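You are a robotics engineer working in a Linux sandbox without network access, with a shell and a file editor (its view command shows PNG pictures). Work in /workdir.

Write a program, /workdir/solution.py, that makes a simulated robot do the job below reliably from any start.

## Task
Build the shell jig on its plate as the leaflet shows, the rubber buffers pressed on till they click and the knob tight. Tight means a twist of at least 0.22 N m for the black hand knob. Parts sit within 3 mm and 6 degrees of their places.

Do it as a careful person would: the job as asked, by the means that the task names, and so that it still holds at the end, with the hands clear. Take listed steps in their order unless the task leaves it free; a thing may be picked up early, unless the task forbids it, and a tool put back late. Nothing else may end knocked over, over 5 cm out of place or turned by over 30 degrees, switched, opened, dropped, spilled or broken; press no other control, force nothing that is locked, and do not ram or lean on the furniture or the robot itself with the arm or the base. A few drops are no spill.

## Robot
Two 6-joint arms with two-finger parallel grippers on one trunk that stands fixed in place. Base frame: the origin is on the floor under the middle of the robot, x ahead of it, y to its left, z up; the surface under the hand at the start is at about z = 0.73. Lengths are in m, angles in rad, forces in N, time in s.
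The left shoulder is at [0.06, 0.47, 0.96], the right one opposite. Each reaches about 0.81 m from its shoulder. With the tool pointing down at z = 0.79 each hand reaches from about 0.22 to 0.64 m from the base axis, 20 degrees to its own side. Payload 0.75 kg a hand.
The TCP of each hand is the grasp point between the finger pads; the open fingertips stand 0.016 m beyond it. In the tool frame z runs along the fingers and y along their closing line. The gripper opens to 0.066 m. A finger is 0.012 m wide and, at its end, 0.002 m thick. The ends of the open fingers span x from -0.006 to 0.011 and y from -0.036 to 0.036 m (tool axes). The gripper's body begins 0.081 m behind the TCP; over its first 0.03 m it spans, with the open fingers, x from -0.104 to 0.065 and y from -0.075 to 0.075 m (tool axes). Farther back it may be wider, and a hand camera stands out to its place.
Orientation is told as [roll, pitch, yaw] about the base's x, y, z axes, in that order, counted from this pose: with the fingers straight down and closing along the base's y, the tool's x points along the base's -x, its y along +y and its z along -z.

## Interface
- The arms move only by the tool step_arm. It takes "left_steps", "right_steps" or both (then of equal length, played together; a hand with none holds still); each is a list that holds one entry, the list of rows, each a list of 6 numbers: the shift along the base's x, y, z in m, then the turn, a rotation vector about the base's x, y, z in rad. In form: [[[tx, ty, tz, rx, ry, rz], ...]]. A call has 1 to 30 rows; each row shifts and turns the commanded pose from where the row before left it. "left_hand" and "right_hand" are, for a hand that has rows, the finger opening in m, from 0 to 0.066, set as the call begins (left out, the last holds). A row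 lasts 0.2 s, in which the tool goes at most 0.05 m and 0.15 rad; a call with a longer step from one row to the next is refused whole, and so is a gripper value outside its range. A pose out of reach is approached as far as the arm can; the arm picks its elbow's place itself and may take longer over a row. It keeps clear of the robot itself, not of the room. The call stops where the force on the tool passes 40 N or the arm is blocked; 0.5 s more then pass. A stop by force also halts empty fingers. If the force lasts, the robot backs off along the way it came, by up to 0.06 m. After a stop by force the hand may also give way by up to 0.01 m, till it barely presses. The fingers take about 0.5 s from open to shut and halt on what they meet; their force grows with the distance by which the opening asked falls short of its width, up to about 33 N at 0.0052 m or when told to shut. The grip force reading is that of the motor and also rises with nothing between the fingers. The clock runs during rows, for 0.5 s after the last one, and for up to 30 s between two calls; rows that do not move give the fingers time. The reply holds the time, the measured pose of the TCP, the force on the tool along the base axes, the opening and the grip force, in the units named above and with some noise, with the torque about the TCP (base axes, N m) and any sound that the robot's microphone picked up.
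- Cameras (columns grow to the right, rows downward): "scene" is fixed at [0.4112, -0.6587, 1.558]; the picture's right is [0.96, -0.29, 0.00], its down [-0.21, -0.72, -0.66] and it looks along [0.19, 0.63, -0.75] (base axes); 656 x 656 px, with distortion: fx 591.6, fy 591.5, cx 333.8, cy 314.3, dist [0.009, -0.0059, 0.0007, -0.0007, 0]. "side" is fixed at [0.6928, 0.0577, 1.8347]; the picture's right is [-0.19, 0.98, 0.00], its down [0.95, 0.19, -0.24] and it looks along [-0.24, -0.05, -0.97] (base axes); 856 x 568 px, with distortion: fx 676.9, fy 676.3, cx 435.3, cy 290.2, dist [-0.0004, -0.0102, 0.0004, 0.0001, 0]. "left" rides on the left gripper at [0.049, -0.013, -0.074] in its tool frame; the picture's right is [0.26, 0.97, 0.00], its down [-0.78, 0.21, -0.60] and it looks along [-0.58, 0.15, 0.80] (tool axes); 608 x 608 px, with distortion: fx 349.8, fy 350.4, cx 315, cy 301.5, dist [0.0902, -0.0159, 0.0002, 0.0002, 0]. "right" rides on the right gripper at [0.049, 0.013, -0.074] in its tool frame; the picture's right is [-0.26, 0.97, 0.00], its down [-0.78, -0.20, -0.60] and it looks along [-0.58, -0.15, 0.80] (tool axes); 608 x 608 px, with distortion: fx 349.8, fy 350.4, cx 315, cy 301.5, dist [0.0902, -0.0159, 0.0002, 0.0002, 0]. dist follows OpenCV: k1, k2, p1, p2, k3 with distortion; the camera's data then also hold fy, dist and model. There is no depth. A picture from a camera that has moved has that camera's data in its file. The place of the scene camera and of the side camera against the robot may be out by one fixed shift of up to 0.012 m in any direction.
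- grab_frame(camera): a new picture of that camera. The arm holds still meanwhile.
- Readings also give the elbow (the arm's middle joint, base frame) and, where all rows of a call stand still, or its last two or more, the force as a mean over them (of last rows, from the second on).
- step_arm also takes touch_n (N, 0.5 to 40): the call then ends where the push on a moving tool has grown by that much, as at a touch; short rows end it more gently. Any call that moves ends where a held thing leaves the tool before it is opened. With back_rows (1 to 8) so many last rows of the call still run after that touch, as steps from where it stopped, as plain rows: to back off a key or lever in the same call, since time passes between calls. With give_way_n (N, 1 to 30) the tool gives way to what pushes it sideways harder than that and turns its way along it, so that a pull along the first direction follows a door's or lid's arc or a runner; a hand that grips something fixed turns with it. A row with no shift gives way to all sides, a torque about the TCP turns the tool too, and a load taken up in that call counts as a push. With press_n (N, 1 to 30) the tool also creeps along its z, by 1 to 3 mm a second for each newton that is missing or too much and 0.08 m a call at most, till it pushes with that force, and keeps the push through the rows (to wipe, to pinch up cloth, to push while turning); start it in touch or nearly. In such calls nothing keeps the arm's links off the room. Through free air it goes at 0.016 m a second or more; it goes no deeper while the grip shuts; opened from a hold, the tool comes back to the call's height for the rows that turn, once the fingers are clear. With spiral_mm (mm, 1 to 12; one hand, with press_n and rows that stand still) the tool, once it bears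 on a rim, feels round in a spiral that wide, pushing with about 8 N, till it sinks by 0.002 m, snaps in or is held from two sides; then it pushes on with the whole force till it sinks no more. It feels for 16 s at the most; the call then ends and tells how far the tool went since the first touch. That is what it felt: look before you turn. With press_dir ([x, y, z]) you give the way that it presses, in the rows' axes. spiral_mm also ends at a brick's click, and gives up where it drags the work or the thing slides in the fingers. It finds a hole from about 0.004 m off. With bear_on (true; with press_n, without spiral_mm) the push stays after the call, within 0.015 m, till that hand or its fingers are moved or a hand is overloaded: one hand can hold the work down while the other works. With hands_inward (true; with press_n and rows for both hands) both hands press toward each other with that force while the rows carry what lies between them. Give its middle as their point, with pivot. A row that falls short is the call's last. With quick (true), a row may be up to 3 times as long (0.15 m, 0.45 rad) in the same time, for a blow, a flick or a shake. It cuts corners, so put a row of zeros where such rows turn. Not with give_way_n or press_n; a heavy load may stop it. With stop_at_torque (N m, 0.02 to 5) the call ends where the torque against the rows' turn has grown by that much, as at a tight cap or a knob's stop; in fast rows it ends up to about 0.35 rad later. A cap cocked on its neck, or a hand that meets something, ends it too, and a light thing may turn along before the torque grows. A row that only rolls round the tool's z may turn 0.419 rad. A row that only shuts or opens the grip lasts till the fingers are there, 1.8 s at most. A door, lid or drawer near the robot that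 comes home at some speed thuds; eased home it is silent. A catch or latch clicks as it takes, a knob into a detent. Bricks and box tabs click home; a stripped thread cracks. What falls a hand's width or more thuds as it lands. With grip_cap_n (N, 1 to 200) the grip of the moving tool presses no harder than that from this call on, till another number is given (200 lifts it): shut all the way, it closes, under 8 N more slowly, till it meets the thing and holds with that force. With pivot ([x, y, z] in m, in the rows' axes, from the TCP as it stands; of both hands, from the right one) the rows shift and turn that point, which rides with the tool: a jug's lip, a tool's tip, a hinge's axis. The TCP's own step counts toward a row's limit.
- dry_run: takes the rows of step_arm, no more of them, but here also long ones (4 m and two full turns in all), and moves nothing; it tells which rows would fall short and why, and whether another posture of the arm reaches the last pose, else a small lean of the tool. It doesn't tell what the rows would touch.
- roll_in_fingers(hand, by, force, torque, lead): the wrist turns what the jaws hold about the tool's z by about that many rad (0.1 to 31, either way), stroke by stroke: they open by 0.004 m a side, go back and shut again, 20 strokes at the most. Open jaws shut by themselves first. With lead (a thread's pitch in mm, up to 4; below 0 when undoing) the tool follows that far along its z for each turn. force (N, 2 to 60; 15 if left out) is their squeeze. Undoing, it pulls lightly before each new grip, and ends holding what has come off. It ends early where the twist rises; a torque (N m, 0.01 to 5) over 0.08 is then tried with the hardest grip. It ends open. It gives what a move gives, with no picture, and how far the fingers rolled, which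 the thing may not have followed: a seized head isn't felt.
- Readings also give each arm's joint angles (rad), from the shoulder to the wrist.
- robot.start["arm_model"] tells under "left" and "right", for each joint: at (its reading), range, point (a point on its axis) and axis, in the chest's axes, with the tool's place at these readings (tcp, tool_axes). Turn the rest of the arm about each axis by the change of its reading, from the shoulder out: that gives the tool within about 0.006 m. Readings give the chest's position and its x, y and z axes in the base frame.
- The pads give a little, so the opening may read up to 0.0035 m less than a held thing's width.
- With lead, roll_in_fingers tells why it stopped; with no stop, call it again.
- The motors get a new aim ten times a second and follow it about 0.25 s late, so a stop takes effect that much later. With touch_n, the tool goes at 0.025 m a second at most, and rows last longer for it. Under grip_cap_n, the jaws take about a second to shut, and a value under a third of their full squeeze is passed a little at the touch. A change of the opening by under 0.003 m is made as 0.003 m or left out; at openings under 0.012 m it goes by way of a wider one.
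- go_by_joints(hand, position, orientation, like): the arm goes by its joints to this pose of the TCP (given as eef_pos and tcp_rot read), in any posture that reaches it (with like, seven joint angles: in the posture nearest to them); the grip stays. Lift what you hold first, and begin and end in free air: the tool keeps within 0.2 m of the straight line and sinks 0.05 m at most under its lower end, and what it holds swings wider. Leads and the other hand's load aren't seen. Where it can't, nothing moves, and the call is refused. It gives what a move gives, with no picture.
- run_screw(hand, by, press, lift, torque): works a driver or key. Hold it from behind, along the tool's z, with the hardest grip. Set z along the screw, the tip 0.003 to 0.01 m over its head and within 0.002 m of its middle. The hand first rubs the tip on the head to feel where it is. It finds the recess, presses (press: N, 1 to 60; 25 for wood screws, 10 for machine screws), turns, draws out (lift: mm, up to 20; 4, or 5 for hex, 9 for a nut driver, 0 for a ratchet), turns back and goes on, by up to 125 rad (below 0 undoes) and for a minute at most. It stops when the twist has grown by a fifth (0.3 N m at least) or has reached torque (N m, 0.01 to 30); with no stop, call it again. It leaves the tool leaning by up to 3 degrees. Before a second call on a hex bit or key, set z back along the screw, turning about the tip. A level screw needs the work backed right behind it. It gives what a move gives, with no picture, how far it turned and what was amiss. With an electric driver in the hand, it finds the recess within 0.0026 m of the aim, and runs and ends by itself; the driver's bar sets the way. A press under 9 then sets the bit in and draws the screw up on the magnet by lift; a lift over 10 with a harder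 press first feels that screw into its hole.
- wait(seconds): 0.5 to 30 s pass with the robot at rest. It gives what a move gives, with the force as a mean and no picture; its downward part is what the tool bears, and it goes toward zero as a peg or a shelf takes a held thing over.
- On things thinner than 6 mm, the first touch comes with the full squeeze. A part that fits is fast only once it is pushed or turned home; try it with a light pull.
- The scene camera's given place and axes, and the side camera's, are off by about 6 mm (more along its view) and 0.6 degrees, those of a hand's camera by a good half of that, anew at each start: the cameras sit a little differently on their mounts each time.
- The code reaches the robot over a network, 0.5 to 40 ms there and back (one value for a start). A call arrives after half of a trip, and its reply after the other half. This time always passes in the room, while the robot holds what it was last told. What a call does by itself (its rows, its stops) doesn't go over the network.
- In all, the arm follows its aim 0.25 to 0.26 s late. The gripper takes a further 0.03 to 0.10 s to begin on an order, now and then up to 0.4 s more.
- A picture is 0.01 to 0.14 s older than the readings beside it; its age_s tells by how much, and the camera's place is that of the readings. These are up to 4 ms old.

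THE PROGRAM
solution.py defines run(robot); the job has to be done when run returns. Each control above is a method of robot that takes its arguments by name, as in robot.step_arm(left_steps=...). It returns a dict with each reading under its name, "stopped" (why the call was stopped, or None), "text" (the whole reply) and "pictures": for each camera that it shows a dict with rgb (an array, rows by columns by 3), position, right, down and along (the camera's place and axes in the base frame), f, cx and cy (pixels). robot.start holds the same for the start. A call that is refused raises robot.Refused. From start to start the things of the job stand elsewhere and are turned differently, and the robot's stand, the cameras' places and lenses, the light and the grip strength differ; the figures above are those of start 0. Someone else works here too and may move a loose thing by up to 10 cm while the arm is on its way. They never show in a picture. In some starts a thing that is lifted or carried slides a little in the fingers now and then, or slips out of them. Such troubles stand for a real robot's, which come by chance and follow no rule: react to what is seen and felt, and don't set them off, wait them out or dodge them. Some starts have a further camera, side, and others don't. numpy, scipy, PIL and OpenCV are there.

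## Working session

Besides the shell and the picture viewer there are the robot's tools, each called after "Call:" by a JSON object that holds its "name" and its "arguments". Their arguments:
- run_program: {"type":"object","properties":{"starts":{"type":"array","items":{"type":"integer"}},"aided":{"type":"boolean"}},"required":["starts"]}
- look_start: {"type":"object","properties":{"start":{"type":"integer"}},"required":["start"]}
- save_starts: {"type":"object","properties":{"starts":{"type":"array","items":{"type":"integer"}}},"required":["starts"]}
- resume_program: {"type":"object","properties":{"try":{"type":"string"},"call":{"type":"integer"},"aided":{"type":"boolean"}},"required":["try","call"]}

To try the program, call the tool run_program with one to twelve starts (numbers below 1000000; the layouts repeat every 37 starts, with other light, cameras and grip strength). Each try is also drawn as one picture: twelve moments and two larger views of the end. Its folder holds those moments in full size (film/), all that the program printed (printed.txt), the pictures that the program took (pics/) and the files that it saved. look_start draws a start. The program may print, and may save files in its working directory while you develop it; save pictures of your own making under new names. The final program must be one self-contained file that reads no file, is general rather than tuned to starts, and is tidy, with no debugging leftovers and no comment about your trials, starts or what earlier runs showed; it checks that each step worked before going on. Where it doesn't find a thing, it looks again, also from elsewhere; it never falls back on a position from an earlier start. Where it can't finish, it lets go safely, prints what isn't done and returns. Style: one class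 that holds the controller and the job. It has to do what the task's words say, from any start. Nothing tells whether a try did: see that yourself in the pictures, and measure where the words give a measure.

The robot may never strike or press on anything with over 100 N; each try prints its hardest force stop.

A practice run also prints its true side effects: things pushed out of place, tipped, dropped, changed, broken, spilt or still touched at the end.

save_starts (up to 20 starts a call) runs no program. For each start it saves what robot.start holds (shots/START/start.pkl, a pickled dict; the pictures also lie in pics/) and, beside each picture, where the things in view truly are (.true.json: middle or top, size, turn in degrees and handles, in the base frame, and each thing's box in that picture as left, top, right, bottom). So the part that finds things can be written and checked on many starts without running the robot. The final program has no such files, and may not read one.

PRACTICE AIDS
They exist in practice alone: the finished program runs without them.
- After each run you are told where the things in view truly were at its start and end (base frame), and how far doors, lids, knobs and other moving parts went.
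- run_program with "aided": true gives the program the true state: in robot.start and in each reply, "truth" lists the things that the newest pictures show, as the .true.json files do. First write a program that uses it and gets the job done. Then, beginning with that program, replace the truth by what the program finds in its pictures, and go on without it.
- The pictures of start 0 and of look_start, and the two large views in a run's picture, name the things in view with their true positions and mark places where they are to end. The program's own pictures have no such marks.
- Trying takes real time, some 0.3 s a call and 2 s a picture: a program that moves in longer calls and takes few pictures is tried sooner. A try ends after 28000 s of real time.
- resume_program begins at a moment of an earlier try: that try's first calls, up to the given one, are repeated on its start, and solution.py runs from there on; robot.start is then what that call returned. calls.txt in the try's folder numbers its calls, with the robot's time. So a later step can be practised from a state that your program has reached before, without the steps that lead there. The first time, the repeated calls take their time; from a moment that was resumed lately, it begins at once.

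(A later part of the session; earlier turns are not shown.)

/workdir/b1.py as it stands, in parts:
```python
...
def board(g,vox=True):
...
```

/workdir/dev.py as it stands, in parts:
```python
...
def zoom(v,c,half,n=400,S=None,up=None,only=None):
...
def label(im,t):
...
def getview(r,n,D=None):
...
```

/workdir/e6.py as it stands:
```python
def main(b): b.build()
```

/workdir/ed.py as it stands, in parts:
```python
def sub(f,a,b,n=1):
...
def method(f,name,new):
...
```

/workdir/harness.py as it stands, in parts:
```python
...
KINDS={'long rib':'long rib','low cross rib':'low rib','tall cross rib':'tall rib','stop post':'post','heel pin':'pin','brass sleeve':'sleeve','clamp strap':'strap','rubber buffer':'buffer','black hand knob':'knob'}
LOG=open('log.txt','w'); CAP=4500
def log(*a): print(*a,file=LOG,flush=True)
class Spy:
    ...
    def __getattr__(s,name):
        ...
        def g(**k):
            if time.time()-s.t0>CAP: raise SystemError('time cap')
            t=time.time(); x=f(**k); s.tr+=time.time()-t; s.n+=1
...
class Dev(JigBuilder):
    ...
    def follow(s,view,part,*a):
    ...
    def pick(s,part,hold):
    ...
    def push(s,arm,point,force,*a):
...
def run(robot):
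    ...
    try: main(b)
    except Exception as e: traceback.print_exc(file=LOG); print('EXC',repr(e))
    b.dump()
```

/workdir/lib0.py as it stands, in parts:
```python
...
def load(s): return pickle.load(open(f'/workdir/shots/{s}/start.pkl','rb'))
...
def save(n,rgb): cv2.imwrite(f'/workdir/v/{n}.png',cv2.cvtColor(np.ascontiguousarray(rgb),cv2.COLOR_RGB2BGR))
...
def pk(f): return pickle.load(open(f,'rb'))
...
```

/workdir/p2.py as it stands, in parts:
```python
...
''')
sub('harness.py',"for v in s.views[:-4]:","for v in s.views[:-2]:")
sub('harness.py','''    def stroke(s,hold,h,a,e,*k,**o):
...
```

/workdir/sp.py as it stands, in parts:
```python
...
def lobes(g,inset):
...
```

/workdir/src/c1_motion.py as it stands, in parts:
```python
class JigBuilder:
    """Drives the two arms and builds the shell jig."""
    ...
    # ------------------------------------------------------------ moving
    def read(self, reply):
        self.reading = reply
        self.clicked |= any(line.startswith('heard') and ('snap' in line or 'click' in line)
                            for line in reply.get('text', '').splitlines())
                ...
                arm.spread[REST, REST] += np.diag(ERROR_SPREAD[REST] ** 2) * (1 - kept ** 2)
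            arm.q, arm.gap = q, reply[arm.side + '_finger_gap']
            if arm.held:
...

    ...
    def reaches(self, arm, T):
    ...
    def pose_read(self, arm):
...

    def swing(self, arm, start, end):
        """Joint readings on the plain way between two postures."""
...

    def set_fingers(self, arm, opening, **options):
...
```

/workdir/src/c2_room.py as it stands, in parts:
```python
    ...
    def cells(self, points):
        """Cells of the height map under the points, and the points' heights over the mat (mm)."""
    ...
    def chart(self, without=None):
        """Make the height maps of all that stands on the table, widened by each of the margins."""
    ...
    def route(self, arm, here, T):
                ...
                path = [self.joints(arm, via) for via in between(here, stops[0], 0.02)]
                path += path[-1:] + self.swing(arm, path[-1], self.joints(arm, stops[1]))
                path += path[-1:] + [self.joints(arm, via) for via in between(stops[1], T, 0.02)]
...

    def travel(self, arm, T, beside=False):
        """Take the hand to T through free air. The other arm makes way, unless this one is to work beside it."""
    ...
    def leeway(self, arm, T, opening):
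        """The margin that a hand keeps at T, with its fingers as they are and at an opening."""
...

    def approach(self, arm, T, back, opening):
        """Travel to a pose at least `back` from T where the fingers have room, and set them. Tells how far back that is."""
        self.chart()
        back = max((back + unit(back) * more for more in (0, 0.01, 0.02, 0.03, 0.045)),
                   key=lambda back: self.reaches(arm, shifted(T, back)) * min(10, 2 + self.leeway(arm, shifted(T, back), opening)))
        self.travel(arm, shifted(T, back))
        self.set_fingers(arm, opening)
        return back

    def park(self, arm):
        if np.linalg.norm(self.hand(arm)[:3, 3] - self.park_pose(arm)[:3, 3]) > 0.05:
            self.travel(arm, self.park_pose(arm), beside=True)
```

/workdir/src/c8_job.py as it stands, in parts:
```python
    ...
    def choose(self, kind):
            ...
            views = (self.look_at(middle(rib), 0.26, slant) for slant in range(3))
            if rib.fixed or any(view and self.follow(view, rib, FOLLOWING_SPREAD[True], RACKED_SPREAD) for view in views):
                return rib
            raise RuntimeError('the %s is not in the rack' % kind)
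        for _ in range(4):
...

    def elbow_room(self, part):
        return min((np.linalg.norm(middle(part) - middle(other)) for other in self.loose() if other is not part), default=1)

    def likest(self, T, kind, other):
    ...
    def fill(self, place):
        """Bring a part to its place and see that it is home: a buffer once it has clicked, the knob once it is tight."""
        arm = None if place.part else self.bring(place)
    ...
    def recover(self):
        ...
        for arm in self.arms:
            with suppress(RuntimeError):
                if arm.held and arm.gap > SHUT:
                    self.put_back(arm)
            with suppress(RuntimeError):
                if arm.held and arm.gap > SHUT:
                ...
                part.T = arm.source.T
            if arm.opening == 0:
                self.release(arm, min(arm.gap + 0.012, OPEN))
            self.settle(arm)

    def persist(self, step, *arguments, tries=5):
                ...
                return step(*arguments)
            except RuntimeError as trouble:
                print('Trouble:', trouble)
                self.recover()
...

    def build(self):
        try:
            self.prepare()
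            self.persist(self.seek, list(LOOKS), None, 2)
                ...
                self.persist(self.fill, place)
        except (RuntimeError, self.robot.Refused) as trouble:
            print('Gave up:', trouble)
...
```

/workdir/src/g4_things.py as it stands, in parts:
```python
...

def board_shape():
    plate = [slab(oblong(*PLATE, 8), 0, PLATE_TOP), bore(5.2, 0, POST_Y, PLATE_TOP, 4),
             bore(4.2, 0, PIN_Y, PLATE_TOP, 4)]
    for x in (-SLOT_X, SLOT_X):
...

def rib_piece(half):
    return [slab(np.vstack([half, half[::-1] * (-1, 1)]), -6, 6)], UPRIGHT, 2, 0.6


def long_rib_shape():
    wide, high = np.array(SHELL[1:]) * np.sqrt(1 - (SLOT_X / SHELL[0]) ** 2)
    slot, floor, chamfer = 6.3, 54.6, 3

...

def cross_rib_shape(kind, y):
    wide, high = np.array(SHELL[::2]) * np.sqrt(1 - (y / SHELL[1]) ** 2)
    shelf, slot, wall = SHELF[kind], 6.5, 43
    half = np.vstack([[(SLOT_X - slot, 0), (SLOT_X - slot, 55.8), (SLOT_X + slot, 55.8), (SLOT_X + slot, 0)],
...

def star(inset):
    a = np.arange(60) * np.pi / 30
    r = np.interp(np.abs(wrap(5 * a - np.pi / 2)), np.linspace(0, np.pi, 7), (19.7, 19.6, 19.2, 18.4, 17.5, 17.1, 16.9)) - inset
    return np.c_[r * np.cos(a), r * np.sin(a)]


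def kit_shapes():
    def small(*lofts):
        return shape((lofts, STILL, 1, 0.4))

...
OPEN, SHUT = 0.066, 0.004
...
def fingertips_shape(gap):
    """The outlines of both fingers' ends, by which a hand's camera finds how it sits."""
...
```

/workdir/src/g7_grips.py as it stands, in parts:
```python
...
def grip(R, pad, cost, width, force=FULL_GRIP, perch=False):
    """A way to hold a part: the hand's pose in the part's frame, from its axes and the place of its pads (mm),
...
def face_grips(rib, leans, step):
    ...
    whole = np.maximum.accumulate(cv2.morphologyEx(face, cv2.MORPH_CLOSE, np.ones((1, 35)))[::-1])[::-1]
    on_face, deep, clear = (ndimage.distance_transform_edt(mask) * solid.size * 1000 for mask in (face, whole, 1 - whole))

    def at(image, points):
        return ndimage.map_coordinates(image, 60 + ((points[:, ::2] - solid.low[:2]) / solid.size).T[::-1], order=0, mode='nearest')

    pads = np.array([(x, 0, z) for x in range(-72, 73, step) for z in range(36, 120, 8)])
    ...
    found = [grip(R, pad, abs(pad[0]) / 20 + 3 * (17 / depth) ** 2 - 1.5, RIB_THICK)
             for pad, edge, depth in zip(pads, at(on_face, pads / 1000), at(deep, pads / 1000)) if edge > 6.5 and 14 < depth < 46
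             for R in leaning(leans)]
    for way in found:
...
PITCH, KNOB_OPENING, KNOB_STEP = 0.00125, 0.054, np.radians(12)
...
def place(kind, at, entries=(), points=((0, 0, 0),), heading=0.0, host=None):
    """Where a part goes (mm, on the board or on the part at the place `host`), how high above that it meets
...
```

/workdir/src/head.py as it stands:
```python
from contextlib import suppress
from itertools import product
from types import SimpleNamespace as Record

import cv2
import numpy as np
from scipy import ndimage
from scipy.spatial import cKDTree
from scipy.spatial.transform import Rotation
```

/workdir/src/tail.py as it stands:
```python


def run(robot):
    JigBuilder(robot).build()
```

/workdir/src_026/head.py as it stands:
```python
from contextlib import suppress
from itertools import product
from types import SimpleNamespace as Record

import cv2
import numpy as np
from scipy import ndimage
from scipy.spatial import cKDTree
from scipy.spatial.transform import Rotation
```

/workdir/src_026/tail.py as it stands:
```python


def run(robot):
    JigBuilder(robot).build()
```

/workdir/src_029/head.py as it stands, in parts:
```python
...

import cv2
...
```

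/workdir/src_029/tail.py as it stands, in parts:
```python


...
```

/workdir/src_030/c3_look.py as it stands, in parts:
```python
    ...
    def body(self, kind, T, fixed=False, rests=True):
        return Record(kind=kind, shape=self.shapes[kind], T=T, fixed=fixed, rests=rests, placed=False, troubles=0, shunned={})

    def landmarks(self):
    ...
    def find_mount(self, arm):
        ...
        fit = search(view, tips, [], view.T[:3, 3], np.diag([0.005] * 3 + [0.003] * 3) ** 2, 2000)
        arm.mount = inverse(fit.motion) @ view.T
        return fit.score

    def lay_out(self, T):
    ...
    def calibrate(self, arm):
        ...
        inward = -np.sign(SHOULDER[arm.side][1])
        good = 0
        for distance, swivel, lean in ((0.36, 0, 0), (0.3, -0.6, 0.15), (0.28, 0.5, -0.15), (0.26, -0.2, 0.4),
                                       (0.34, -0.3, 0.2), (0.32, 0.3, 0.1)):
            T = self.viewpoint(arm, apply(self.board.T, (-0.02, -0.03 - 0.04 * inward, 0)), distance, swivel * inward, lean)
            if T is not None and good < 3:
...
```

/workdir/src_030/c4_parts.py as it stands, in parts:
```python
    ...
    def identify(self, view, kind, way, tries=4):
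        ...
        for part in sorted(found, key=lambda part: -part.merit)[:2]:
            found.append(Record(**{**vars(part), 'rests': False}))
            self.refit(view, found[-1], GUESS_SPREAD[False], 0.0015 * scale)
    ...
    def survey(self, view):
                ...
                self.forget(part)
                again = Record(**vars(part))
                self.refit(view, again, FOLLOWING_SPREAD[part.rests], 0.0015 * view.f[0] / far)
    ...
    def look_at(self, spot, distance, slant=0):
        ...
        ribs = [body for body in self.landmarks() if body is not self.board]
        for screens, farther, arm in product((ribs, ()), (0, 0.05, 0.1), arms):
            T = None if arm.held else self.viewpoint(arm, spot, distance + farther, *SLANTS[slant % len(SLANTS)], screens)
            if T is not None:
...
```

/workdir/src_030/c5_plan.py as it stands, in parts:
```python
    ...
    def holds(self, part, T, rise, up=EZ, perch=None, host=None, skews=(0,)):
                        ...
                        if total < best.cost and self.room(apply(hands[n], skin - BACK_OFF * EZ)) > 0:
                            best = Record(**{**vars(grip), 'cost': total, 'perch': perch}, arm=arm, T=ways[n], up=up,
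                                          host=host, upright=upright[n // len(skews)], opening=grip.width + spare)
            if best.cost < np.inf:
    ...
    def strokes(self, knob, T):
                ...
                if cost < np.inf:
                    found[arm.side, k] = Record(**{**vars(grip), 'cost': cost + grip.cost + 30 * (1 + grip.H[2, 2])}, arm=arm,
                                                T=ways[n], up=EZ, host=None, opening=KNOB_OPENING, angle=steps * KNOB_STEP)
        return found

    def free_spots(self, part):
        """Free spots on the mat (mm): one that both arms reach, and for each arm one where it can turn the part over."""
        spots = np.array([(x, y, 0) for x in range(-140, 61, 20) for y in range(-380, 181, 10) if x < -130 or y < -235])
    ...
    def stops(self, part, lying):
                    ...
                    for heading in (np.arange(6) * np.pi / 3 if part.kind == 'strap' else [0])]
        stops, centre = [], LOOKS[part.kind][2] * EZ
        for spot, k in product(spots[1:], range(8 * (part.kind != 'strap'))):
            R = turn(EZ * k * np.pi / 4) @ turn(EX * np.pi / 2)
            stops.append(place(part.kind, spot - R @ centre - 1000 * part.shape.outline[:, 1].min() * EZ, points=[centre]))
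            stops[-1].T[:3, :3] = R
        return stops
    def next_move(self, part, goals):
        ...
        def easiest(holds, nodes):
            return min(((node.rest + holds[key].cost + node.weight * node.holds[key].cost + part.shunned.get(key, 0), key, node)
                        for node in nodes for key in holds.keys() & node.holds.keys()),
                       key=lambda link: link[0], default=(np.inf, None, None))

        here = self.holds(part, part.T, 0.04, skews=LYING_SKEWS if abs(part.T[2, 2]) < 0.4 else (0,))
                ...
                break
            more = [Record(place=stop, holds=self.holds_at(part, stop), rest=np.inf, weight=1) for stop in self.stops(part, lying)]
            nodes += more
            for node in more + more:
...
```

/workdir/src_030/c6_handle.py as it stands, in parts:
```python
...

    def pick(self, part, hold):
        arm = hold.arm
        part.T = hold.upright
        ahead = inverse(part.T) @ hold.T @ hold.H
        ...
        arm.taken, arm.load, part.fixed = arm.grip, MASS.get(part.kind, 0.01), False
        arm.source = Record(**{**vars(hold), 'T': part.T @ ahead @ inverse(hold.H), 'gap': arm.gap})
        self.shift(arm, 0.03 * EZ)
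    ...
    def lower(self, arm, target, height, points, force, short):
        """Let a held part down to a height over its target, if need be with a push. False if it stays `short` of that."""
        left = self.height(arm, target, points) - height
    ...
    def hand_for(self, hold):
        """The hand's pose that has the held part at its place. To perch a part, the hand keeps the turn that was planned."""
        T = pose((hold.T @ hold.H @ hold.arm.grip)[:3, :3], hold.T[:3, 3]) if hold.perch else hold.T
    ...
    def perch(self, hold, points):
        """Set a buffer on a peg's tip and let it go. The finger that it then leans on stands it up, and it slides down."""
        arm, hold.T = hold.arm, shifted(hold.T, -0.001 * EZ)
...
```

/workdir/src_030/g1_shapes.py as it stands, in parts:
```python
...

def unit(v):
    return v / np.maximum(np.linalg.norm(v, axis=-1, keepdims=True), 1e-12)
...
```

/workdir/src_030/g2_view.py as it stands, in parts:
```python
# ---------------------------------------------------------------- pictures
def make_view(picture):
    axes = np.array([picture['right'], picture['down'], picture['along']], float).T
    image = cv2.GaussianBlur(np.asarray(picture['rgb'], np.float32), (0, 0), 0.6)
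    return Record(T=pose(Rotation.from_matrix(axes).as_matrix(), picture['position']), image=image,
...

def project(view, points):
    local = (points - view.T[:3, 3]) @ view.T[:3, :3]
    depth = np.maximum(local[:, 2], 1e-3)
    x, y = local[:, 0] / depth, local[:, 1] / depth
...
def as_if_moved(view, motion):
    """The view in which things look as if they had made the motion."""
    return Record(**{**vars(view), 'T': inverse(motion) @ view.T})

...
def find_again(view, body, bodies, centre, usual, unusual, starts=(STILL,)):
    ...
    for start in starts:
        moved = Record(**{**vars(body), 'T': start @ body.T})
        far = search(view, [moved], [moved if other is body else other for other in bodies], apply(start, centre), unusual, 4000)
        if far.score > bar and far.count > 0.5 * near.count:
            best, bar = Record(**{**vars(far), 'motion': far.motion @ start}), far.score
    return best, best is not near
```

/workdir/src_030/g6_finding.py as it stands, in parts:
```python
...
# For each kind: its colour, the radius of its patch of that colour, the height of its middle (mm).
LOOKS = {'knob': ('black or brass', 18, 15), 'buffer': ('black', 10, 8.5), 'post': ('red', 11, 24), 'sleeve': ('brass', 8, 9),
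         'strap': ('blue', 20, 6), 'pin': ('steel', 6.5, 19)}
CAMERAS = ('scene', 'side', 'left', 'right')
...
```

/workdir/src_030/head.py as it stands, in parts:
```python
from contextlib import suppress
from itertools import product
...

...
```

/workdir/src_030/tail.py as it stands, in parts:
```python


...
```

```bash
cd /workdir && awk '/=== PLACE 14/{f=1} /=== PLACE 15/{f=0} f' runs/031_start200/log.txt | grep "look " | cut -c1-120; sed -n 1,80p dev.py
```

```text
[551 3381s] look right im 103 score 0.67 corr [-0.6 1.0 1.2 1.3 -0.6 -0.6]
[554 3392s] look right im 104 score 0.61 corr [-2.0 -0.1 -0.8 -0.8 0.0 -0.6]
[568 3422s] look right im 105 score 0.65 corr [-0.2 0.2 1.8 1.2 0.2 -0.9]
[570 3430s] look right im 106 score 0.66 corr [-0.6 1.0 1.4 1.3 -0.5 -0.2]
[573 3442s] look right im 107 score 0.64 corr [-2.1 0.0 -0.6 -0.7 -0.0 -0.7]
[587 3483s] look right im 108 score 0.74 corr [0.2 0.7 -0.3 -1.1 0.0 0.4]
[589 3500s] look right im 109 score 0.74 corr [-0.1 0.2 -1.5 -0.6 -0.4 0.4]
[592 3517s] look right im 110 score 0.64 corr [-0.8 0.0 -1.3 0.1 0.2 -0.1]
[598 3539s] look right im 111 score 0.77 corr [-0.5 0.3 -1.6 0.1 0.2 -0.0]
[609 3589s] look right im 112 score 0.71 corr [-1.0 -0.5 -0.8 0.0 0.1 -0.0]
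import pickle,glob,time,sys
import build
exec(build.core())
from lib0 import save,tile,pk,load,truth
np.set_printoptions(linewidth=200,suppress=True)
def mm(v): return (np.array(v)*1000).round(1)
def readq(r,h): return np.array(r[h+'_joint angles'])[[0,1,3,4,5,6]]*MIRROR[h]
def zoom(v,c,half,n=400,S=None,up=None,only=None):
    "virtual camera from the same eye looking at c; half = half width (m) at c"
    z=unit(c-v.T[:3,3]); u=EZ if up is None else np.array(up,float); x=unit(np.cross(z,u)); y=np.cross(z,x)
    g=(np.arange(n)+0.5-n/2)/(n/2)*half; P=c+g[None,:,None]*x+g[:,None,None]*y
    uv=project(v,P.reshape(-1,3)).reshape(n,n,2).astype(np.float32)
    im=np.clip(cv2.remap(v.image,uv[...,0],uv[...,1],cv2.INTER_CUBIC),0,255).astype(np.uint8)
    d=np.linalg.norm(c-v.T[:3,3])
    for b in only or S or []:
        k=visible_edges(v,b,S,2); Q=apply(b.T,b.shape.point[k])-v.T[:3,3]
        for q in Q:
            u=np.array([q@x,q@y])/(q@z)*d/half*n/2+n/2-0.5
            if abs(u-n/2).max()<n/2: cv2.circle(im,tuple((u*16).astype(int)),14,(255,0,0),-1,cv2.LINE_AA,4)
    return im
def label(im,t):
    im=np.ascontiguousarray(im); cv2.putText(im,str(t),(3,14),0,0.5,(0,0,255),1); return im
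_K={}
def shapes():
    if not _K: _K.update(kit_shapes())
    return _K
def rundir(r): return sorted(glob.glob('/workdir/runs/%03d_*'%r))[0] if isinstance(r,int) else r
def getview(r,n,D=None):
    d=rundir(r); D=D or pk(d+'/dev.pkl'); v=Record(**D['views'][n])
    v.rgb=cv2.imread(d+'/im%03d.jpg'%n)[...,::-1].copy(); v.image=cv2.GaussianBlur(v.rgb.astype(np.float32),(0,0),0.6); v.hidden=np.zeros(v.image.shape[:2],bool)
    if hasattr(v,'hand'): v.hidden=hand_mask(v,v.T@inverse(v.mount),v.gap)
    v.maps=edge_maps(v)
    for b in v.bodies: b.shape=shapes()[b.kind]
    return v
def overlay(v,S=None,sc=1):
    S=S or v.bodies; im=cv2.resize(np.clip(v.image,0,255).astype(np.uint8),None,fx=sc,fy=sc,interpolation=cv2.INTER_CUBIC)
    for b in S:
        k=visible_edges(v,b,S,4)
        if not len(k): continue
        P=apply(b.T,b.shape.point[k]); off,_,tr=match_edges(v,P,b.shape.tangent[k]@b.T[:3,:3].T,1)
        for u,t in zip(project(v,P),tr): cv2.circle(im,tuple((((u+0.5)*sc-0.5)*16).astype(int)),14,(0,90,255) if t>0.3 else (255,0,0),-1,cv2.LINE_AA,4)
    return label(im[::-1,::-1].copy() if getattr(v,'cam','') in SHOULDER else im,getattr(v,'n',''))
def offline(v):
    b=JigBuilder.__new__(JigBuilder); b.shapes=shapes(); b.bodies=list(v.bodies); b.board=b.bodies[0]; b.chart_ground()
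    b.arms=[Record(side=s,held=None,mat_colour=np.array([115.,134,123])) for s in SHOULDER]; b.left,b.right=b.arms; return b
def mock(O):
    class R: start=load(0)
    b=JigBuilder(R); b.lay_out(pose(p=(O[0],O[1],0.742))); b.chart_ground(); return b
def show(h,b):
    T=h.T@h.H; R=T[:3,:3]; pad=mm(apply(h.H,PAD))
    return '%s cost %.1f pad %s lean %.0f skew %.0f cam %s heading %.0f open %.0f q %s'%(h.arm.side,h.cost,pad,np.degrees(np.arccos(-R[2,2])),np.degrees(np.arcsin(R[2,1])),'under' if R[2,0]<=0 else 'over',np.degrees(np.arctan2(-R[1,0],-R[0,0])),h.opening*1000,b.joints(h.arm,T).round(2))
def built(O,n=5):
    b=mock(O); b.bodies=[b.board]
    for pl in b.places[:n]:
        pl.part=b.body(pl.kind,b.target(pl),fixed=True); pl.part.placed=True; b.bodies.append(pl.part)
    return b
def fromck(d,name):
    b=mock((0.5,0.03))
    class U(pickle.Unpickler):
        def persistent_load(_,k): return b.shapes[k]
    vars(b).update(U(open('/workdir/runs/%s/ck_%s.pkl'%(d,name),'rb')).load()); b.chart_ground(); return b
def loc(b,p): return mm(apply(inverse(b.board.T),middle(p)))
```

```bash
cd /workdir && cat > t.py <<'E'
from dev import *
d='runs/031_start200'; D=pk(d+'/dev.pkl'); ims=[]
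for n in (103,106,109,110,111,112):
    v=getview(d,n,D); s=[b for b in v.bodies if b.kind=='strap'][0]
    ims.append(label(zoom(v,middle(s),0.045,450),n))
save('v/a.png',np.vstack([np.hstack(ims[:3]),np.hstack(ims[3:])])) if False else cv2.imwrite('v/a.png',np.vstack([np.hstack(ims[:3]),np.hstack(ims[3:])])[...,::-1])
E
python3 t.py
```

```text
(no output)
```

View /workdir/v/a.png

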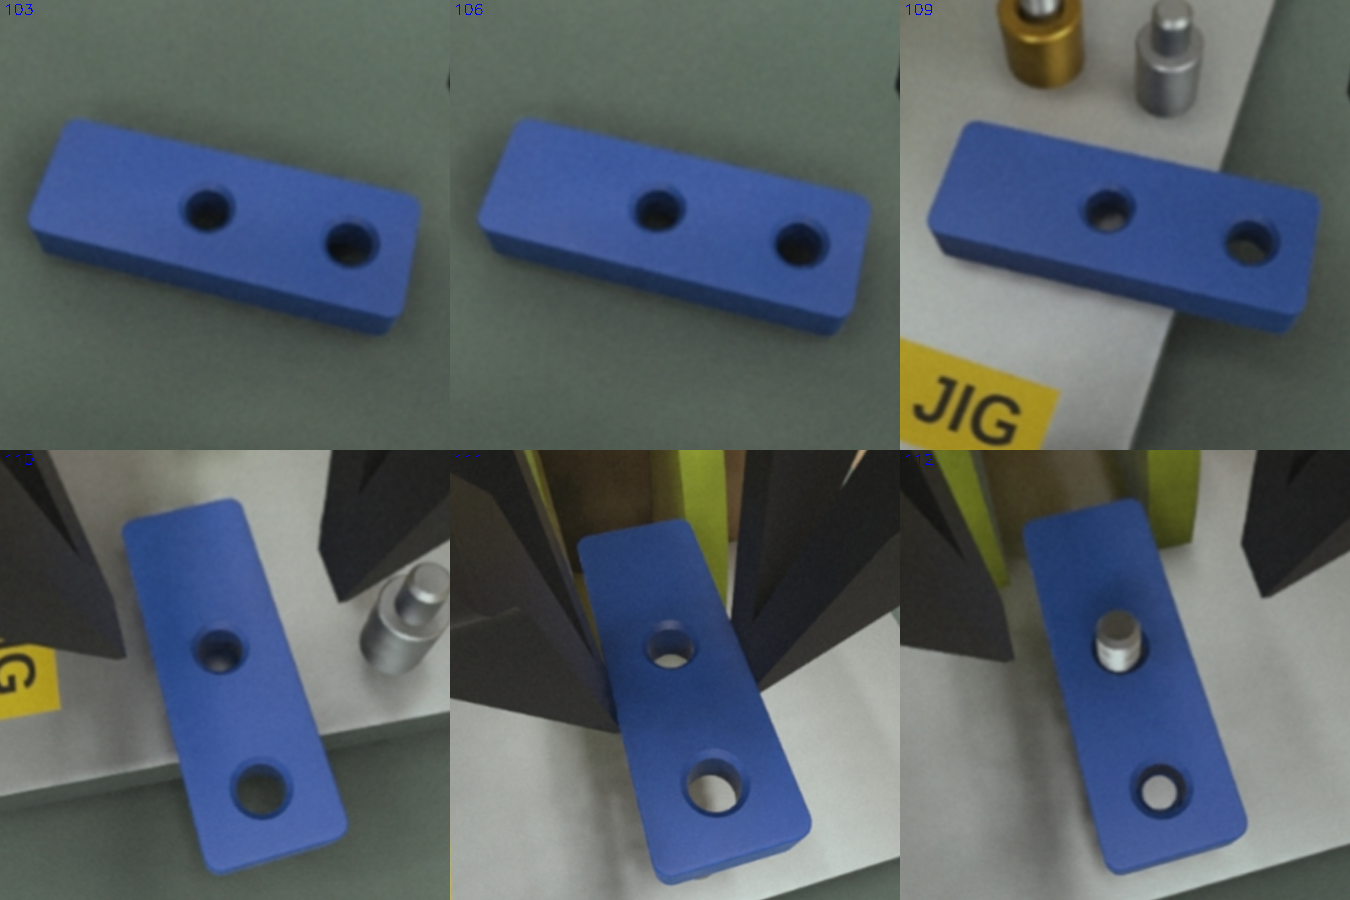

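```bash
cd /workdir && cat > t.py <<'E'
import glob,re,collections
for d in sorted(glob.glob('runs/02[6-9]_*')+glob.glob('runs/03*_*')):
    try: L=open(d+'/log.txt').read().split('\n')
    except: continue
    kind=None; picks=0; ev=[]; last=None
    for l in L:
        m=re.search(r'picked (.*) gap',l)
        if m: kind=m.group(1); picks+=1; last=0
        m=re.search(r'take \w+ cost \S+ pad \[(.*?)\]',l)
        if m: pad=m.group(1)
        m=re.search(r'PLAN \S+ (\w+( rib)?)',l)
        if m: kind=m.group(1)
        if 'STOPPED' in l and 'left the tool' in l: ev.append('DROP:'+kind+('('+pad+')' if 'rib' in kind else ''))
        m=re.search(r'held (\S+) grip \[(.*?)\] (\w+( rib)?)',l)
        if m:
            t=[float(x) for x in m.group(2).split()]; s=sum(x*x for x in t[3:])**.5
            if s>3.5: ev.append('slide:%s:%.0f'%(m.group(3),s)+('('+pad+')' if 'rib' in kind else ''))
    print(d[5:],picks,' '.join(ev))
E
python3 t.py
```

```text
026_start148 0 
026_start149 12 
026_start150 12 
026_start154 17 
026_start157 5 
026_start160 20 slide:long rib:26(18.0 0.0 87.9)
026_start163 0 
026_start167 19 
026_start168 14 
026_start169 0 
026_start175 8 slide:long rib:14(-18.0 0.0 95.7) DROP:low rib(42.0 0.0 60.2)
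026_start182 31 slide:long rib:4(18.0 0.0 95.7) slide:buffer:5 DROP:sleeve slide:knob:11 DROP:knob
027_start154 0 
028_start149 0 
028_start150 0 
028_start157 0 
028_start164 22 
028_start168 21 
028_start170 20 
028_start175 18 slide:buffer:5
028_start182 21 
029_start149 20 
029_start150 14 
029_start157 22 slide:buffer:4
029_start159 22 slide:buffer:4
029_start162 18 
029_start172 5 DROP:low rib(-42.0 0.0 59.6)
029_start178 22 slide:sleeve:6
029_start183 20 slide:buffer:4
030_start187 21 
030_start190 20 
030_start195 25 slide:buffer:4 DROP:knob
030_start199 20 
030_start202 20 
030_start209 18 
030_start212 4 slide:tall rib:6(-6.0 0.0 108.0) slide:low rib:18(42.0 0.0 36.0)
030_start216 22 slide:tall rib:16(48.0 0.0 60.0)
031_start185 19 
031_start198 19 
031_start200 23 DROP:sleeve DROP:strap DROP:strap
031_start210 23 slide:buffer:7 DROP:strap
031_start214 20 
031_start218 19 slide:long rib:4(-18.0 0.0 84.0)
031_start246 20 
031_start249 21 
```

```bash
cd /workdir && rm -rf src_031 && cp -r src src_031 && cat > lint.py <<'E'
import ast,re,collections,build
s=build.core()+open('src/tail.py').read(); t=ast.parse(s)
loads=collections.Counter()
for n in ast.walk(t):
    if isinstance(n,ast.Name) and isinstance(n.ctx,ast.Load): loads[n.id]+=1
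    if isinstance(n,ast.Attribute) and isinstance(n.ctx,ast.Load): loads['.'+n.attr]+=1
for n in t.body:
    if isinstance(n,ast.Assign):
        for x in ast.walk(n.targets[0]):
            if isinstance(x,ast.Name) and not loads[x.id]: print('unused const',x.id)
    if isinstance(n,ast.FunctionDef) and not loads[n.name] and n.name!='run': print('unused fn',n.name)
    if isinstance(n,ast.ClassDef):
        for m in n.body:
            if isinstance(m,ast.FunctionDef) and not loads['.'+m.name] and m.name!='__init__': print('unused method',m.name)
    if isinstance(n,(ast.Import,ast.ImportFrom)):
        for a in n.names:
            if not loads[a.asname or a.name]: print('unused import',a.name)
for f in ast.walk(t):
    if isinstance(f,ast.FunctionDef):
        L={x.id for x in ast.walk(f) if isinstance(x,ast.Name) and isinstance(x.ctx,ast.Load)}
        S={x.id for x in ast.walk(f) if isinstance(x,ast.Name) and isinstance(x.ctx,ast.Store)}|{a.arg for a in f.args.args}
        u=S-L-{'_'}
        if u: print('unused in',f.name,u)
for n in ast.walk(t):
    if isinstance(n,ast.Call) and getattr(n.func,'id','')=='Record':
        for k in n.keywords:
            if k.arg and not loads['.'+k.arg]: print('unread field',k.arg)
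    if isinstance(n,ast.Attribute) and isinstance(n.ctx,ast.Store) and not loads['.'+n.attr]: print('unread attr',n.attr)
L=s.split('\n')
for i,l in enumerate(L):
    if len(l)>120: print('long',i+1,len(l),l.strip()[:70])
    if l.rstrip()!=l: print('trail',i+1)
    if l.startswith(('def ','class ','# ------')) and i>2 and not L[i-1].startswith('#') and (L[i-1] or L[i-2] or not L[i-3]): print('blank',i+1,l[:90])
    if l.startswith(('    def ','    # -----')) and not L[i-1].strip().startswith(('#','"""','def ')) and (L[i-1] or not L[i-2]): print('blank',i+1,l[:90])
print('no doc:',[f.name for f in ast.walk(t) if isinstance(f,ast.FunctionDef) and not ast.get_docstring(f) and f.end_lineno-f.lineno>6])
print(len(L),'lines')
E
python3 lint.py; cat ed.py
```

```text
unused in hand {'self'}
unused in joints {'self'}
unused in slack {'self'}
unused in swing {'arm', 'self'}
unused in park_pose {'self'}
unused in has_slid {'self'}
unused in is_centred {'self'}
unused in height {'self'}
unused in hand_for {'self'}
unused in likest {'self'}
blank 11 # ---------------------------------------------------------------- small geometry
blank 147 # ---------------------------------------------------------------- pictures
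long 328 129 far = search(view, [moved], [moved if other is body else other for oth
long 518 128 r = np.interp(np.abs(wrap(5 * a - np.pi / 2)), np.linspace(0, np.pi, 7
long 607 126 LOOKS = {'knob': ('black or brass', 18, 15), 'buffer': ('black', 10, 8
long 730 122 on_face, deep, clear = (ndimage.distance_transform_edt(mask) * solid.s
long 733 132 return ndimage.map_coordinates(image, 60 + ((points[:, ::2] - solid.lo
long 738 129 for pad, edge, depth in zip(pads, at(on_face, pads / 1000), at(deep, p
long 1082 124 """Travel to a pose at least `back` from T where the fingers have room
long 1085 131 key=lambda back: self.reaches(arm, shifted(T, back)) * min(10, 2 + sel
long 1099 126 return Record(kind=kind, shape=self.shapes[kind], T=T, fixed=fixed, re
long 1198 124 T = self.viewpoint(arm, apply(self.board.T, (-0.02, -0.03 - 0.04 * inw
long 1329 122 T = None if arm.held else self.viewpoint(arm, spot, distance + farther
long 1443 126 found[arm.side, k] = Record(**{**vars(grip), 'cost': cost + grip.cost 
long 1444 123 T=ways[n], up=EZ, host=None, opening=KNOB_OPENING, angle=steps * KNOB_
long 1448 121 """Free spots on the mat (mm): one that both arms reach, and for each 
long 1465 123 stops.append(place(part.kind, spot - R @ centre - 1000 * part.shape.ou
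long 1473 128 return min(((node.rest + holds[key].cost + node.weight * node.holds[ke
long 1483 131 more = [Record(place=stop, holds=self.holds_at(part, stop), rest=np.in
long 1586 122 """Let a held part down to a height over its target, if need be with a
long 1596 125 """The hand's pose that has the held part at its place. To perch a par
long 1646 123 """Set a buffer on a peg's tip and let it go. The finger that it then 
blank 1677     # ------------------------------------------------------------ the knob
blank 1746     # ------------------------------------------------------------ the job
long 1792 122 if rib.fixed or any(view and self.follow(view, rib, FOLLOWING_SPREAD[T
long 1805 124 return min((np.linalg.norm(middle(part) - middle(other)) for other in 
long 1873 121 """Bring a part to its place and see that it is home: a buffer once it
no doc: ['make_view', 'project', 'board_shape', 'long_rib_shape', 'cross_rib_shape', 'kit_shapes', '__init__', 'read', 'pick', 'build']
1950 lines
def sub(f,a,b,n=1):
    f=f if '.' in f else __import__('glob').glob('/workdir/src/%s*.py'%f)[0]
    s=open(f).read(); assert s.count(a)==n,(f,a,s.count(a)); open(f,'w').write(s.replace(a,b))
def method(f,name,new):
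    "replace (or append) a method/function"
    import re
    f=__import__('glob').glob('/workdir/src/%s*.py'%f)[0]; s=open(f).read(); ind='    ' if '/c' in f[12:] else ''
    m=re.search(r'^%sdef %s\(.*?(?=^%s[^\s]|\Z)'%(ind,name,ind),s,re.S|re.M)
    new=new.strip('\n')+'\n' if new.strip() else ''
    if m: s=s[:m.start()]+new+(re.search(r'\n*\Z',m.group(0)).group(0)[1:] if new else '')+s[m.end():]
    else: s=s.rstrip('\n')+('\n\n' if ind else '\n\n\n')+new+('' if ind else '\n\n')
    open(f,'w').write(s)
```

```bash
cd /workdir && cat > p10.py <<'E'
from ed import *
sub('build.py',"def core(): return ''.join(open(f).read() for f in ['src/head.py']+sorted(glob.glob('src/g*.py'))+sorted(glob.glob('src/c*.py')))",
"""def txt(f): return open(f).read().strip('\\n')
def core(): return '\\n\\n\\n'.join([txt(f) for f in ['src/head.py']+sorted(glob.glob('src/g*.py'))]+['\\n\\n'.join(txt(f) for f in sorted(glob.glob('src/c*.py')))])+'\\n'""")
sub('head','from contextlib','''"""Builds the shell jig on its plate with two soft arms.

Every part has a model of its edges. Laid on the pictures of the hands' cameras, the models tell where the parts
are, how they sit in the fingers, and how far the hands are from where the motors read them. Grips and ways are
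chosen on a height map of the table. Each step is checked, and done anew after a trouble.
"""
from contextlib''')
sub('g2',"""        far = search(view, [moved], [moved if other is body else other for other in bodies], apply(start, centre), unusual, 4000)
""","""        around = [moved if other is body else other for other in bodies]
        far = search(view, [moved], around, apply(start, centre), unusual, 4000)
""")
sub('g2','''def make_view(picture):
''','''def make_view(picture):
    """A picture with its camera's pose and lens, and a mask for what the hands hide in it."""
''')
sub('g2','''def project(view, points):
''','''def project(view, points):
    """The pixels at which a view shows the points."""
''')
sub('g4',"""    r = np.interp(np.abs(wrap(5 * a - np.pi / 2)), np.linspace(0, np.pi, 7), (19.7, 19.6, 19.2, 18.4, 17.5, 17.1, 16.9)) - inset
""","""    lobe = (19.7, 19.6, 19.2, 18.4, 17.5, 17.1, 16.9)
    r = np.interp(np.abs(wrap(5 * a - np.pi / 2)), np.linspace(0, np.pi, len(lobe)), lobe) - inset
""")
sub('g4','def star(inset):\n','def star(inset):\n    """The outline of the knob\'s five lobes."""\n')
sub('g4','def board_shape():\n','def board_shape():\n    """All that is fixed: the mat, the plate with its stud, the block for post and pin, and the ribs\' rack."""\n')
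sub('g4','def rib_piece(half):\n','def rib_piece(half):\n    """A rib\'s upright sheet, from one half of its outline."""\n')
sub('g4','def long_rib_shape():\n','def long_rib_shape():\n    """An arc with a tab for the plate and three slots from above."""\n')
sub('g4','def cross_rib_shape(kind, y):\n','def cross_rib_shape(kind, y):\n    """An arc with two slots from below and two shelves, each with a peg."""\n')
sub('g4','def kit_shapes():\n','def kit_shapes():\n    """The shapes of all things of the job, by kind."""\n')
sub('g6',"""LOOKS = {'knob': ('black or brass', 18, 15), 'buffer': ('black', 10, 8.5), 'post': ('red', 11, 24), 'sleeve': ('brass', 8, 9),
         'strap'""","""LOOKS = {'knob': ('black or brass', 18, 15), 'buffer': ('black', 10, 8.5), 'post': ('red', 11, 24),
         'sleeve': ('brass', 8, 9), 'strap'""")
sub('g7',"""    on_face, deep, clear = (ndimage.distance_transform_edt(mask) * solid.size * 1000 for mask in (face, whole, 1 - whole))
""","""    on_face, deep, clear = (ndimage.distance_transform_edt(mask) * solid.size * 1000
                            for mask in (face, whole, 1 - whole))
""")
sub('g7',"""        return ndimage.map_coordinates(image, 60 + ((points[:, ::2] - solid.low[:2]) / solid.size).T[::-1], order=0, mode='nearest')
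""","""        cells = 60 + (points[:, ::2] - solid.low[:2]) / solid.size
        return ndimage.map_coordinates(image, cells.T[::-1], order=0, mode='nearest')
""")
sub('g7',"""at(deep, pads / 1000)) if edge > 6.5 and 14 < depth < 46
             for R in""","""at(deep, pads / 1000))
             if edge > 6.5 and 14 < depth < 46 for R in""")
method('c2','approach','''
    def approach(self, arm, T, back, opening):
        """Travel to a pose at least `back` from T where the fingers have room, and set them.
        Tells how far back that is."""
        self.chart()
        starts = [shifted(T, back + unit(back) * more) for more in (0, 0.01, 0.02, 0.03, 0.045)]
        start = max(starts, key=lambda start: self.reaches(arm, start) * min(10, 2 + self.leeway(arm, start, opening)))
        self.travel(arm, start)
        self.set_fingers(arm, opening)
        return (start - T)[:3, 3]
''')
sub('c3',"rests=rests, placed=False, troubles=0, shunned={})","rests=rests,\n                      placed=False, troubles=0, shunned={})")
sub('c3',"""        good = 0
        for distance""","""        target, good = apply(self.board.T, (-0.02, -0.03 - 0.04 * inward, 0)), 0
        for distance""")
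sub('c3',"self.viewpoint(arm, apply(self.board.T, (-0.02, -0.03 - 0.04 * inward, 0)), distance","self.viewpoint(arm, target, distance")
sub('c3',"""        arm.mount = inverse(fit.motion) @ view.T
        return fit.score
""","""        arm.mount = inverse(fit.motion) @ view.T if fit.score > 0.3 else view.T
""")
sub('c4',"""        for screens, farther, arm in product((ribs, ()), (0, 0.05, 0.1), arms):
            T = None if arm.held else self.viewpoint(arm, spot, distance + farther,""","""        for screens, farther, arm in product((ribs, ()), (0, 0.05, 0.1), [arm for arm in arms if not arm.held]):
            T = self.viewpoint(arm, spot, distance + farther,""")
sub('c5',"""                    found[arm.side, k] = Record(**{**vars(grip), 'cost': cost + grip.cost + 30 * (1 + grip.H[2, 2])}, arm=arm,
                                                T=ways[n], up=EZ, host=None, opening=KNOB_OPENING, angle=steps * KNOB_STEP)
""","""                    found[arm.side, k] = changed(grip, cost=cost + grip.cost + 30 * (1 + grip.H[2, 2]), arm=arm,
                                                 T=ways[n], up=EZ, host=None, opening=KNOB_OPENING,
                                                 angle=steps * KNOB_STEP)
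""")
sub('c5',"""best = Record(**{**vars(grip), 'cost': total, 'perch': perch}, arm=arm, T=ways[n], up=up,
                                          host=host, upright""","""best = changed(grip, cost=total, perch=perch, arm=arm, T=ways[n], up=up, host=host,
                                           upright""")
sub('g1','def unit(v):','''def changed(record, **fields):
    """A copy of a record with some fields set anew."""
    return Record(**{**vars(record), **fields})


def unit(v):''')
sub('g2',"Record(**{**vars(view), 'T': inverse(motion) @ view.T})","changed(view, T=inverse(motion) @ view.T)")
sub('g2',"Record(**{**vars(body), 'T': start @ body.T})","changed(body, T=start @ body.T)")
sub('g2',"Record(**{**vars(far), 'motion': far.motion @ start})","changed(far, motion=far.motion @ start)")
sub('c4',"Record(**{**vars(part), 'rests': False})","changed(part, rests=False)")
sub('c4',"Record(**vars(part))","changed(part)")
sub('c6',"Record(**{**vars(hold), 'T': part.T @ ahead @ inverse(hold.H), 'gap': arm.gap})","changed(hold, T=part.T @ ahead @ inverse(hold.H), gap=arm.gap)")
sub('c5','"""Free spots on the mat (mm): one that both arms reach, and for each arm one where it can turn the part over."""','"""Free spots on the mat (mm): one that both arms reach, and for each arm one to turn the part over on."""')
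sub('c5',"""            stops.append(place(part.kind, spot - R @ centre - 1000 * part.shape.outline[:, 1].min() * EZ, points=[centre]))
""","""            stops.append(place(part.kind, spot - R @ centre + radius * EZ, points=[centre]))
""")
sub('c5',"stops, centre = [], LOOKS[part.kind][2] * EZ","stops, centre, radius = [], LOOKS[part.kind][2] * EZ, -1000 * part.shape.outline[:, 1].min()")
sub('c5',"""            return min(((node.rest + holds[key].cost + node.weight * node.holds[key].cost + part.shunned.get(key, 0), key, node)
                        for node in nodes for key in holds.keys() & node.holds.keys()),
                       key=lambda link: link[0], default=(np.inf, None, None))
""","""            links = ((node.rest + holds[key].cost + node.weight * node.holds[key].cost + part.shunned.get(key, 0),
                      key, node) for node in nodes for key in holds.keys() & node.holds.keys())
            return min(links, key=lambda link: link[0], default=(np.inf, None, None))
""")
sub('c5',"rest=np.inf, weight=1) for stop in","rest=np.inf, weight=1)\n                    for stop in")
sub('c6','"""Let a held part down to a height over its target, if need be with a push. False if it stays `short` of that."""','"""Let a held part down to a height over its target, if need be with a push. False if it stays `short`."""')
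sub('c6','"""The hand\'s pose that has the held part at its place. To perch a part, the hand keeps the turn that was planned."""','"""The hand\'s pose that has the held part at its place. To perch a part, it keeps the planned turn."""')
sub('c6','"""Set a buffer on a peg\'s tip and let it go. The finger that it then leans on stands it up, and it slides down."""','"""Set a buffer on a peg\'s tip and let it go. The finger that it leans on stands it up, and it slides down."""')
sub('c6','    def pick(self, part, hold):\n','    def pick(self, part, hold):\n        """Check from close by that a part is still there, close the fingers on it and lift it."""\n')
sub('c1','    def read(self, reply):\n','    def read(self, reply):\n        """Take in a reply: sounds, joints (refined by the TCP\'s finer reading) and where a held part now is."""\n')
sub('c8','    def build(self):\n','    def build(self):\n        """Do the job in the leaflet\'s order, take the hands away and tell what, if anything, is not done."""\n')
sub('c8',"""            if rib.fixed or any(view and self.follow(view, rib, FOLLOWING_SPREAD[True], RACKED_SPREAD) for view in views):
""","""            if rib.fixed or any(view and self.follow(view, rib, FOLLOWING_SPREAD[True], RACKED_SPREAD)
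                                for view in views):
""")
sub('c8',"""        return min((np.linalg.norm(middle(part) - middle(other)) for other in self.loose() if other is not part), default=1)
""","""        others = [other for other in self.loose() if other is not part]
        return min((np.linalg.norm(middle(part) - middle(other)) for other in others), default=1)
""")
sub('c8','"""Bring a part to its place and see that it is home: a buffer once it has clicked, the knob once it is tight."""','"""Bring a part to its place and see it home: a buffer till it has clicked, the knob till it is tight."""')
sub('c1','def swing(self, arm, start, end)','def swing(self, start, end)')
sub('c2','self.swing(arm, ','self.swing(',2)
sub('harness.py','CAP=4500','CAP=9000')
E
python3 p10.py && python3 lint.py && cat > t.py <<'E'
from dev import *
import build
S=[]
for s in range(0,40):
    st=load(s)
    b=JigBuilder.__new__(JigBuilder); b.reading=st
    o=[]
    for side in SHOULDER:
        arm=Record(side=side,gap=st[side+'_finger_gap'])
        view=make_view(st['pictures'][side]); view.T,view.maps=inverse(b.pose_read(arm))@view.T,edge_maps(view)
        tips=[Record(shape=fingertips_shape(arm.gap),T=STILL)]
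        fit=search(view,tips,[],view.T[:3,3],np.diag([0.005]*3+[0.003]*3)**2,2000); o.append(round(fit.score,2))
    S.append(o)
print(np.array(S).T)
E
python3 t.py
```

```text
unused in hand {'self'}
unused in joints {'self'}
unused in slack {'self'}
unused in swing {'self'}
unused in park_pose {'self'}
unused in has_slid {'self'}
unused in is_centred {'self'}
unused in height {'self'}
unused in hand_for {'self'}
unused in likest {'self'}
no doc: ['__init__']
1982 lines
[[0.88 0.83 0.87 0.88 0.84 0.84 0.86 0.86 0.87 0.83 0.86 0.86 0.86 0.84 0.85 0.84 0.84 0.86 0.84 0.87 0.85 0.86 0.87 0.88 0.88 0.86 0.85 0.84 0.88 0.87 0.86 0.87 0.86 0.87 0.85 0.82 0.87 0.87 0.88
  0.86]
 [0.87 0.88 0.89 0.86 0.87 0.88 0.88 0.88 0.89 0.88 0.85 0.88 0.86 0.88 0.86 0.88 0.87 0.89 0.84 0.89 0.87 0.87 0.87 0.87 0.89 0.87 0.86 0.88 0.88 0.88 0.86 0.89 0.88 0.88 0.87 0.89 0.88 0.88 0.89
  0.89]]
```

```bash
cd /workdir && cat > p11.py <<'E'
from ed import *
sub('c8',"""            if arm.opening == 0:
                self.release(arm, min(arm.gap + 0.012, OPEN))
""","""            with suppress(RuntimeError):
                if arm.opening == 0:
                    self.release(arm, min(arm.gap + 0.012, OPEN))
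""")
sub('c8',"""            except RuntimeError as trouble:
                print('Trouble:'""","""            except Exception as trouble:
                print('Trouble:'""")
sub('c8',"except (RuntimeError, self.robot.Refused) as trouble:","except Exception as trouble:")
sub('harness.py',"raise SystemError('time cap')","raise KeyboardInterrupt('time cap')")
sub('harness.py',"except Exception as e: traceback","except BaseException as e: traceback")
E
python3 p11.py && ./build.py e6.py; df -h /workdir | tail -1; free -m
```

```text
2101 lines
/dev/vda        252G  5.8G   76G   8% /
               total        used        free      shared  buff/cache   available
Mem:            3984         362        3264          13         601        3622
Swap:              0           0           0
```

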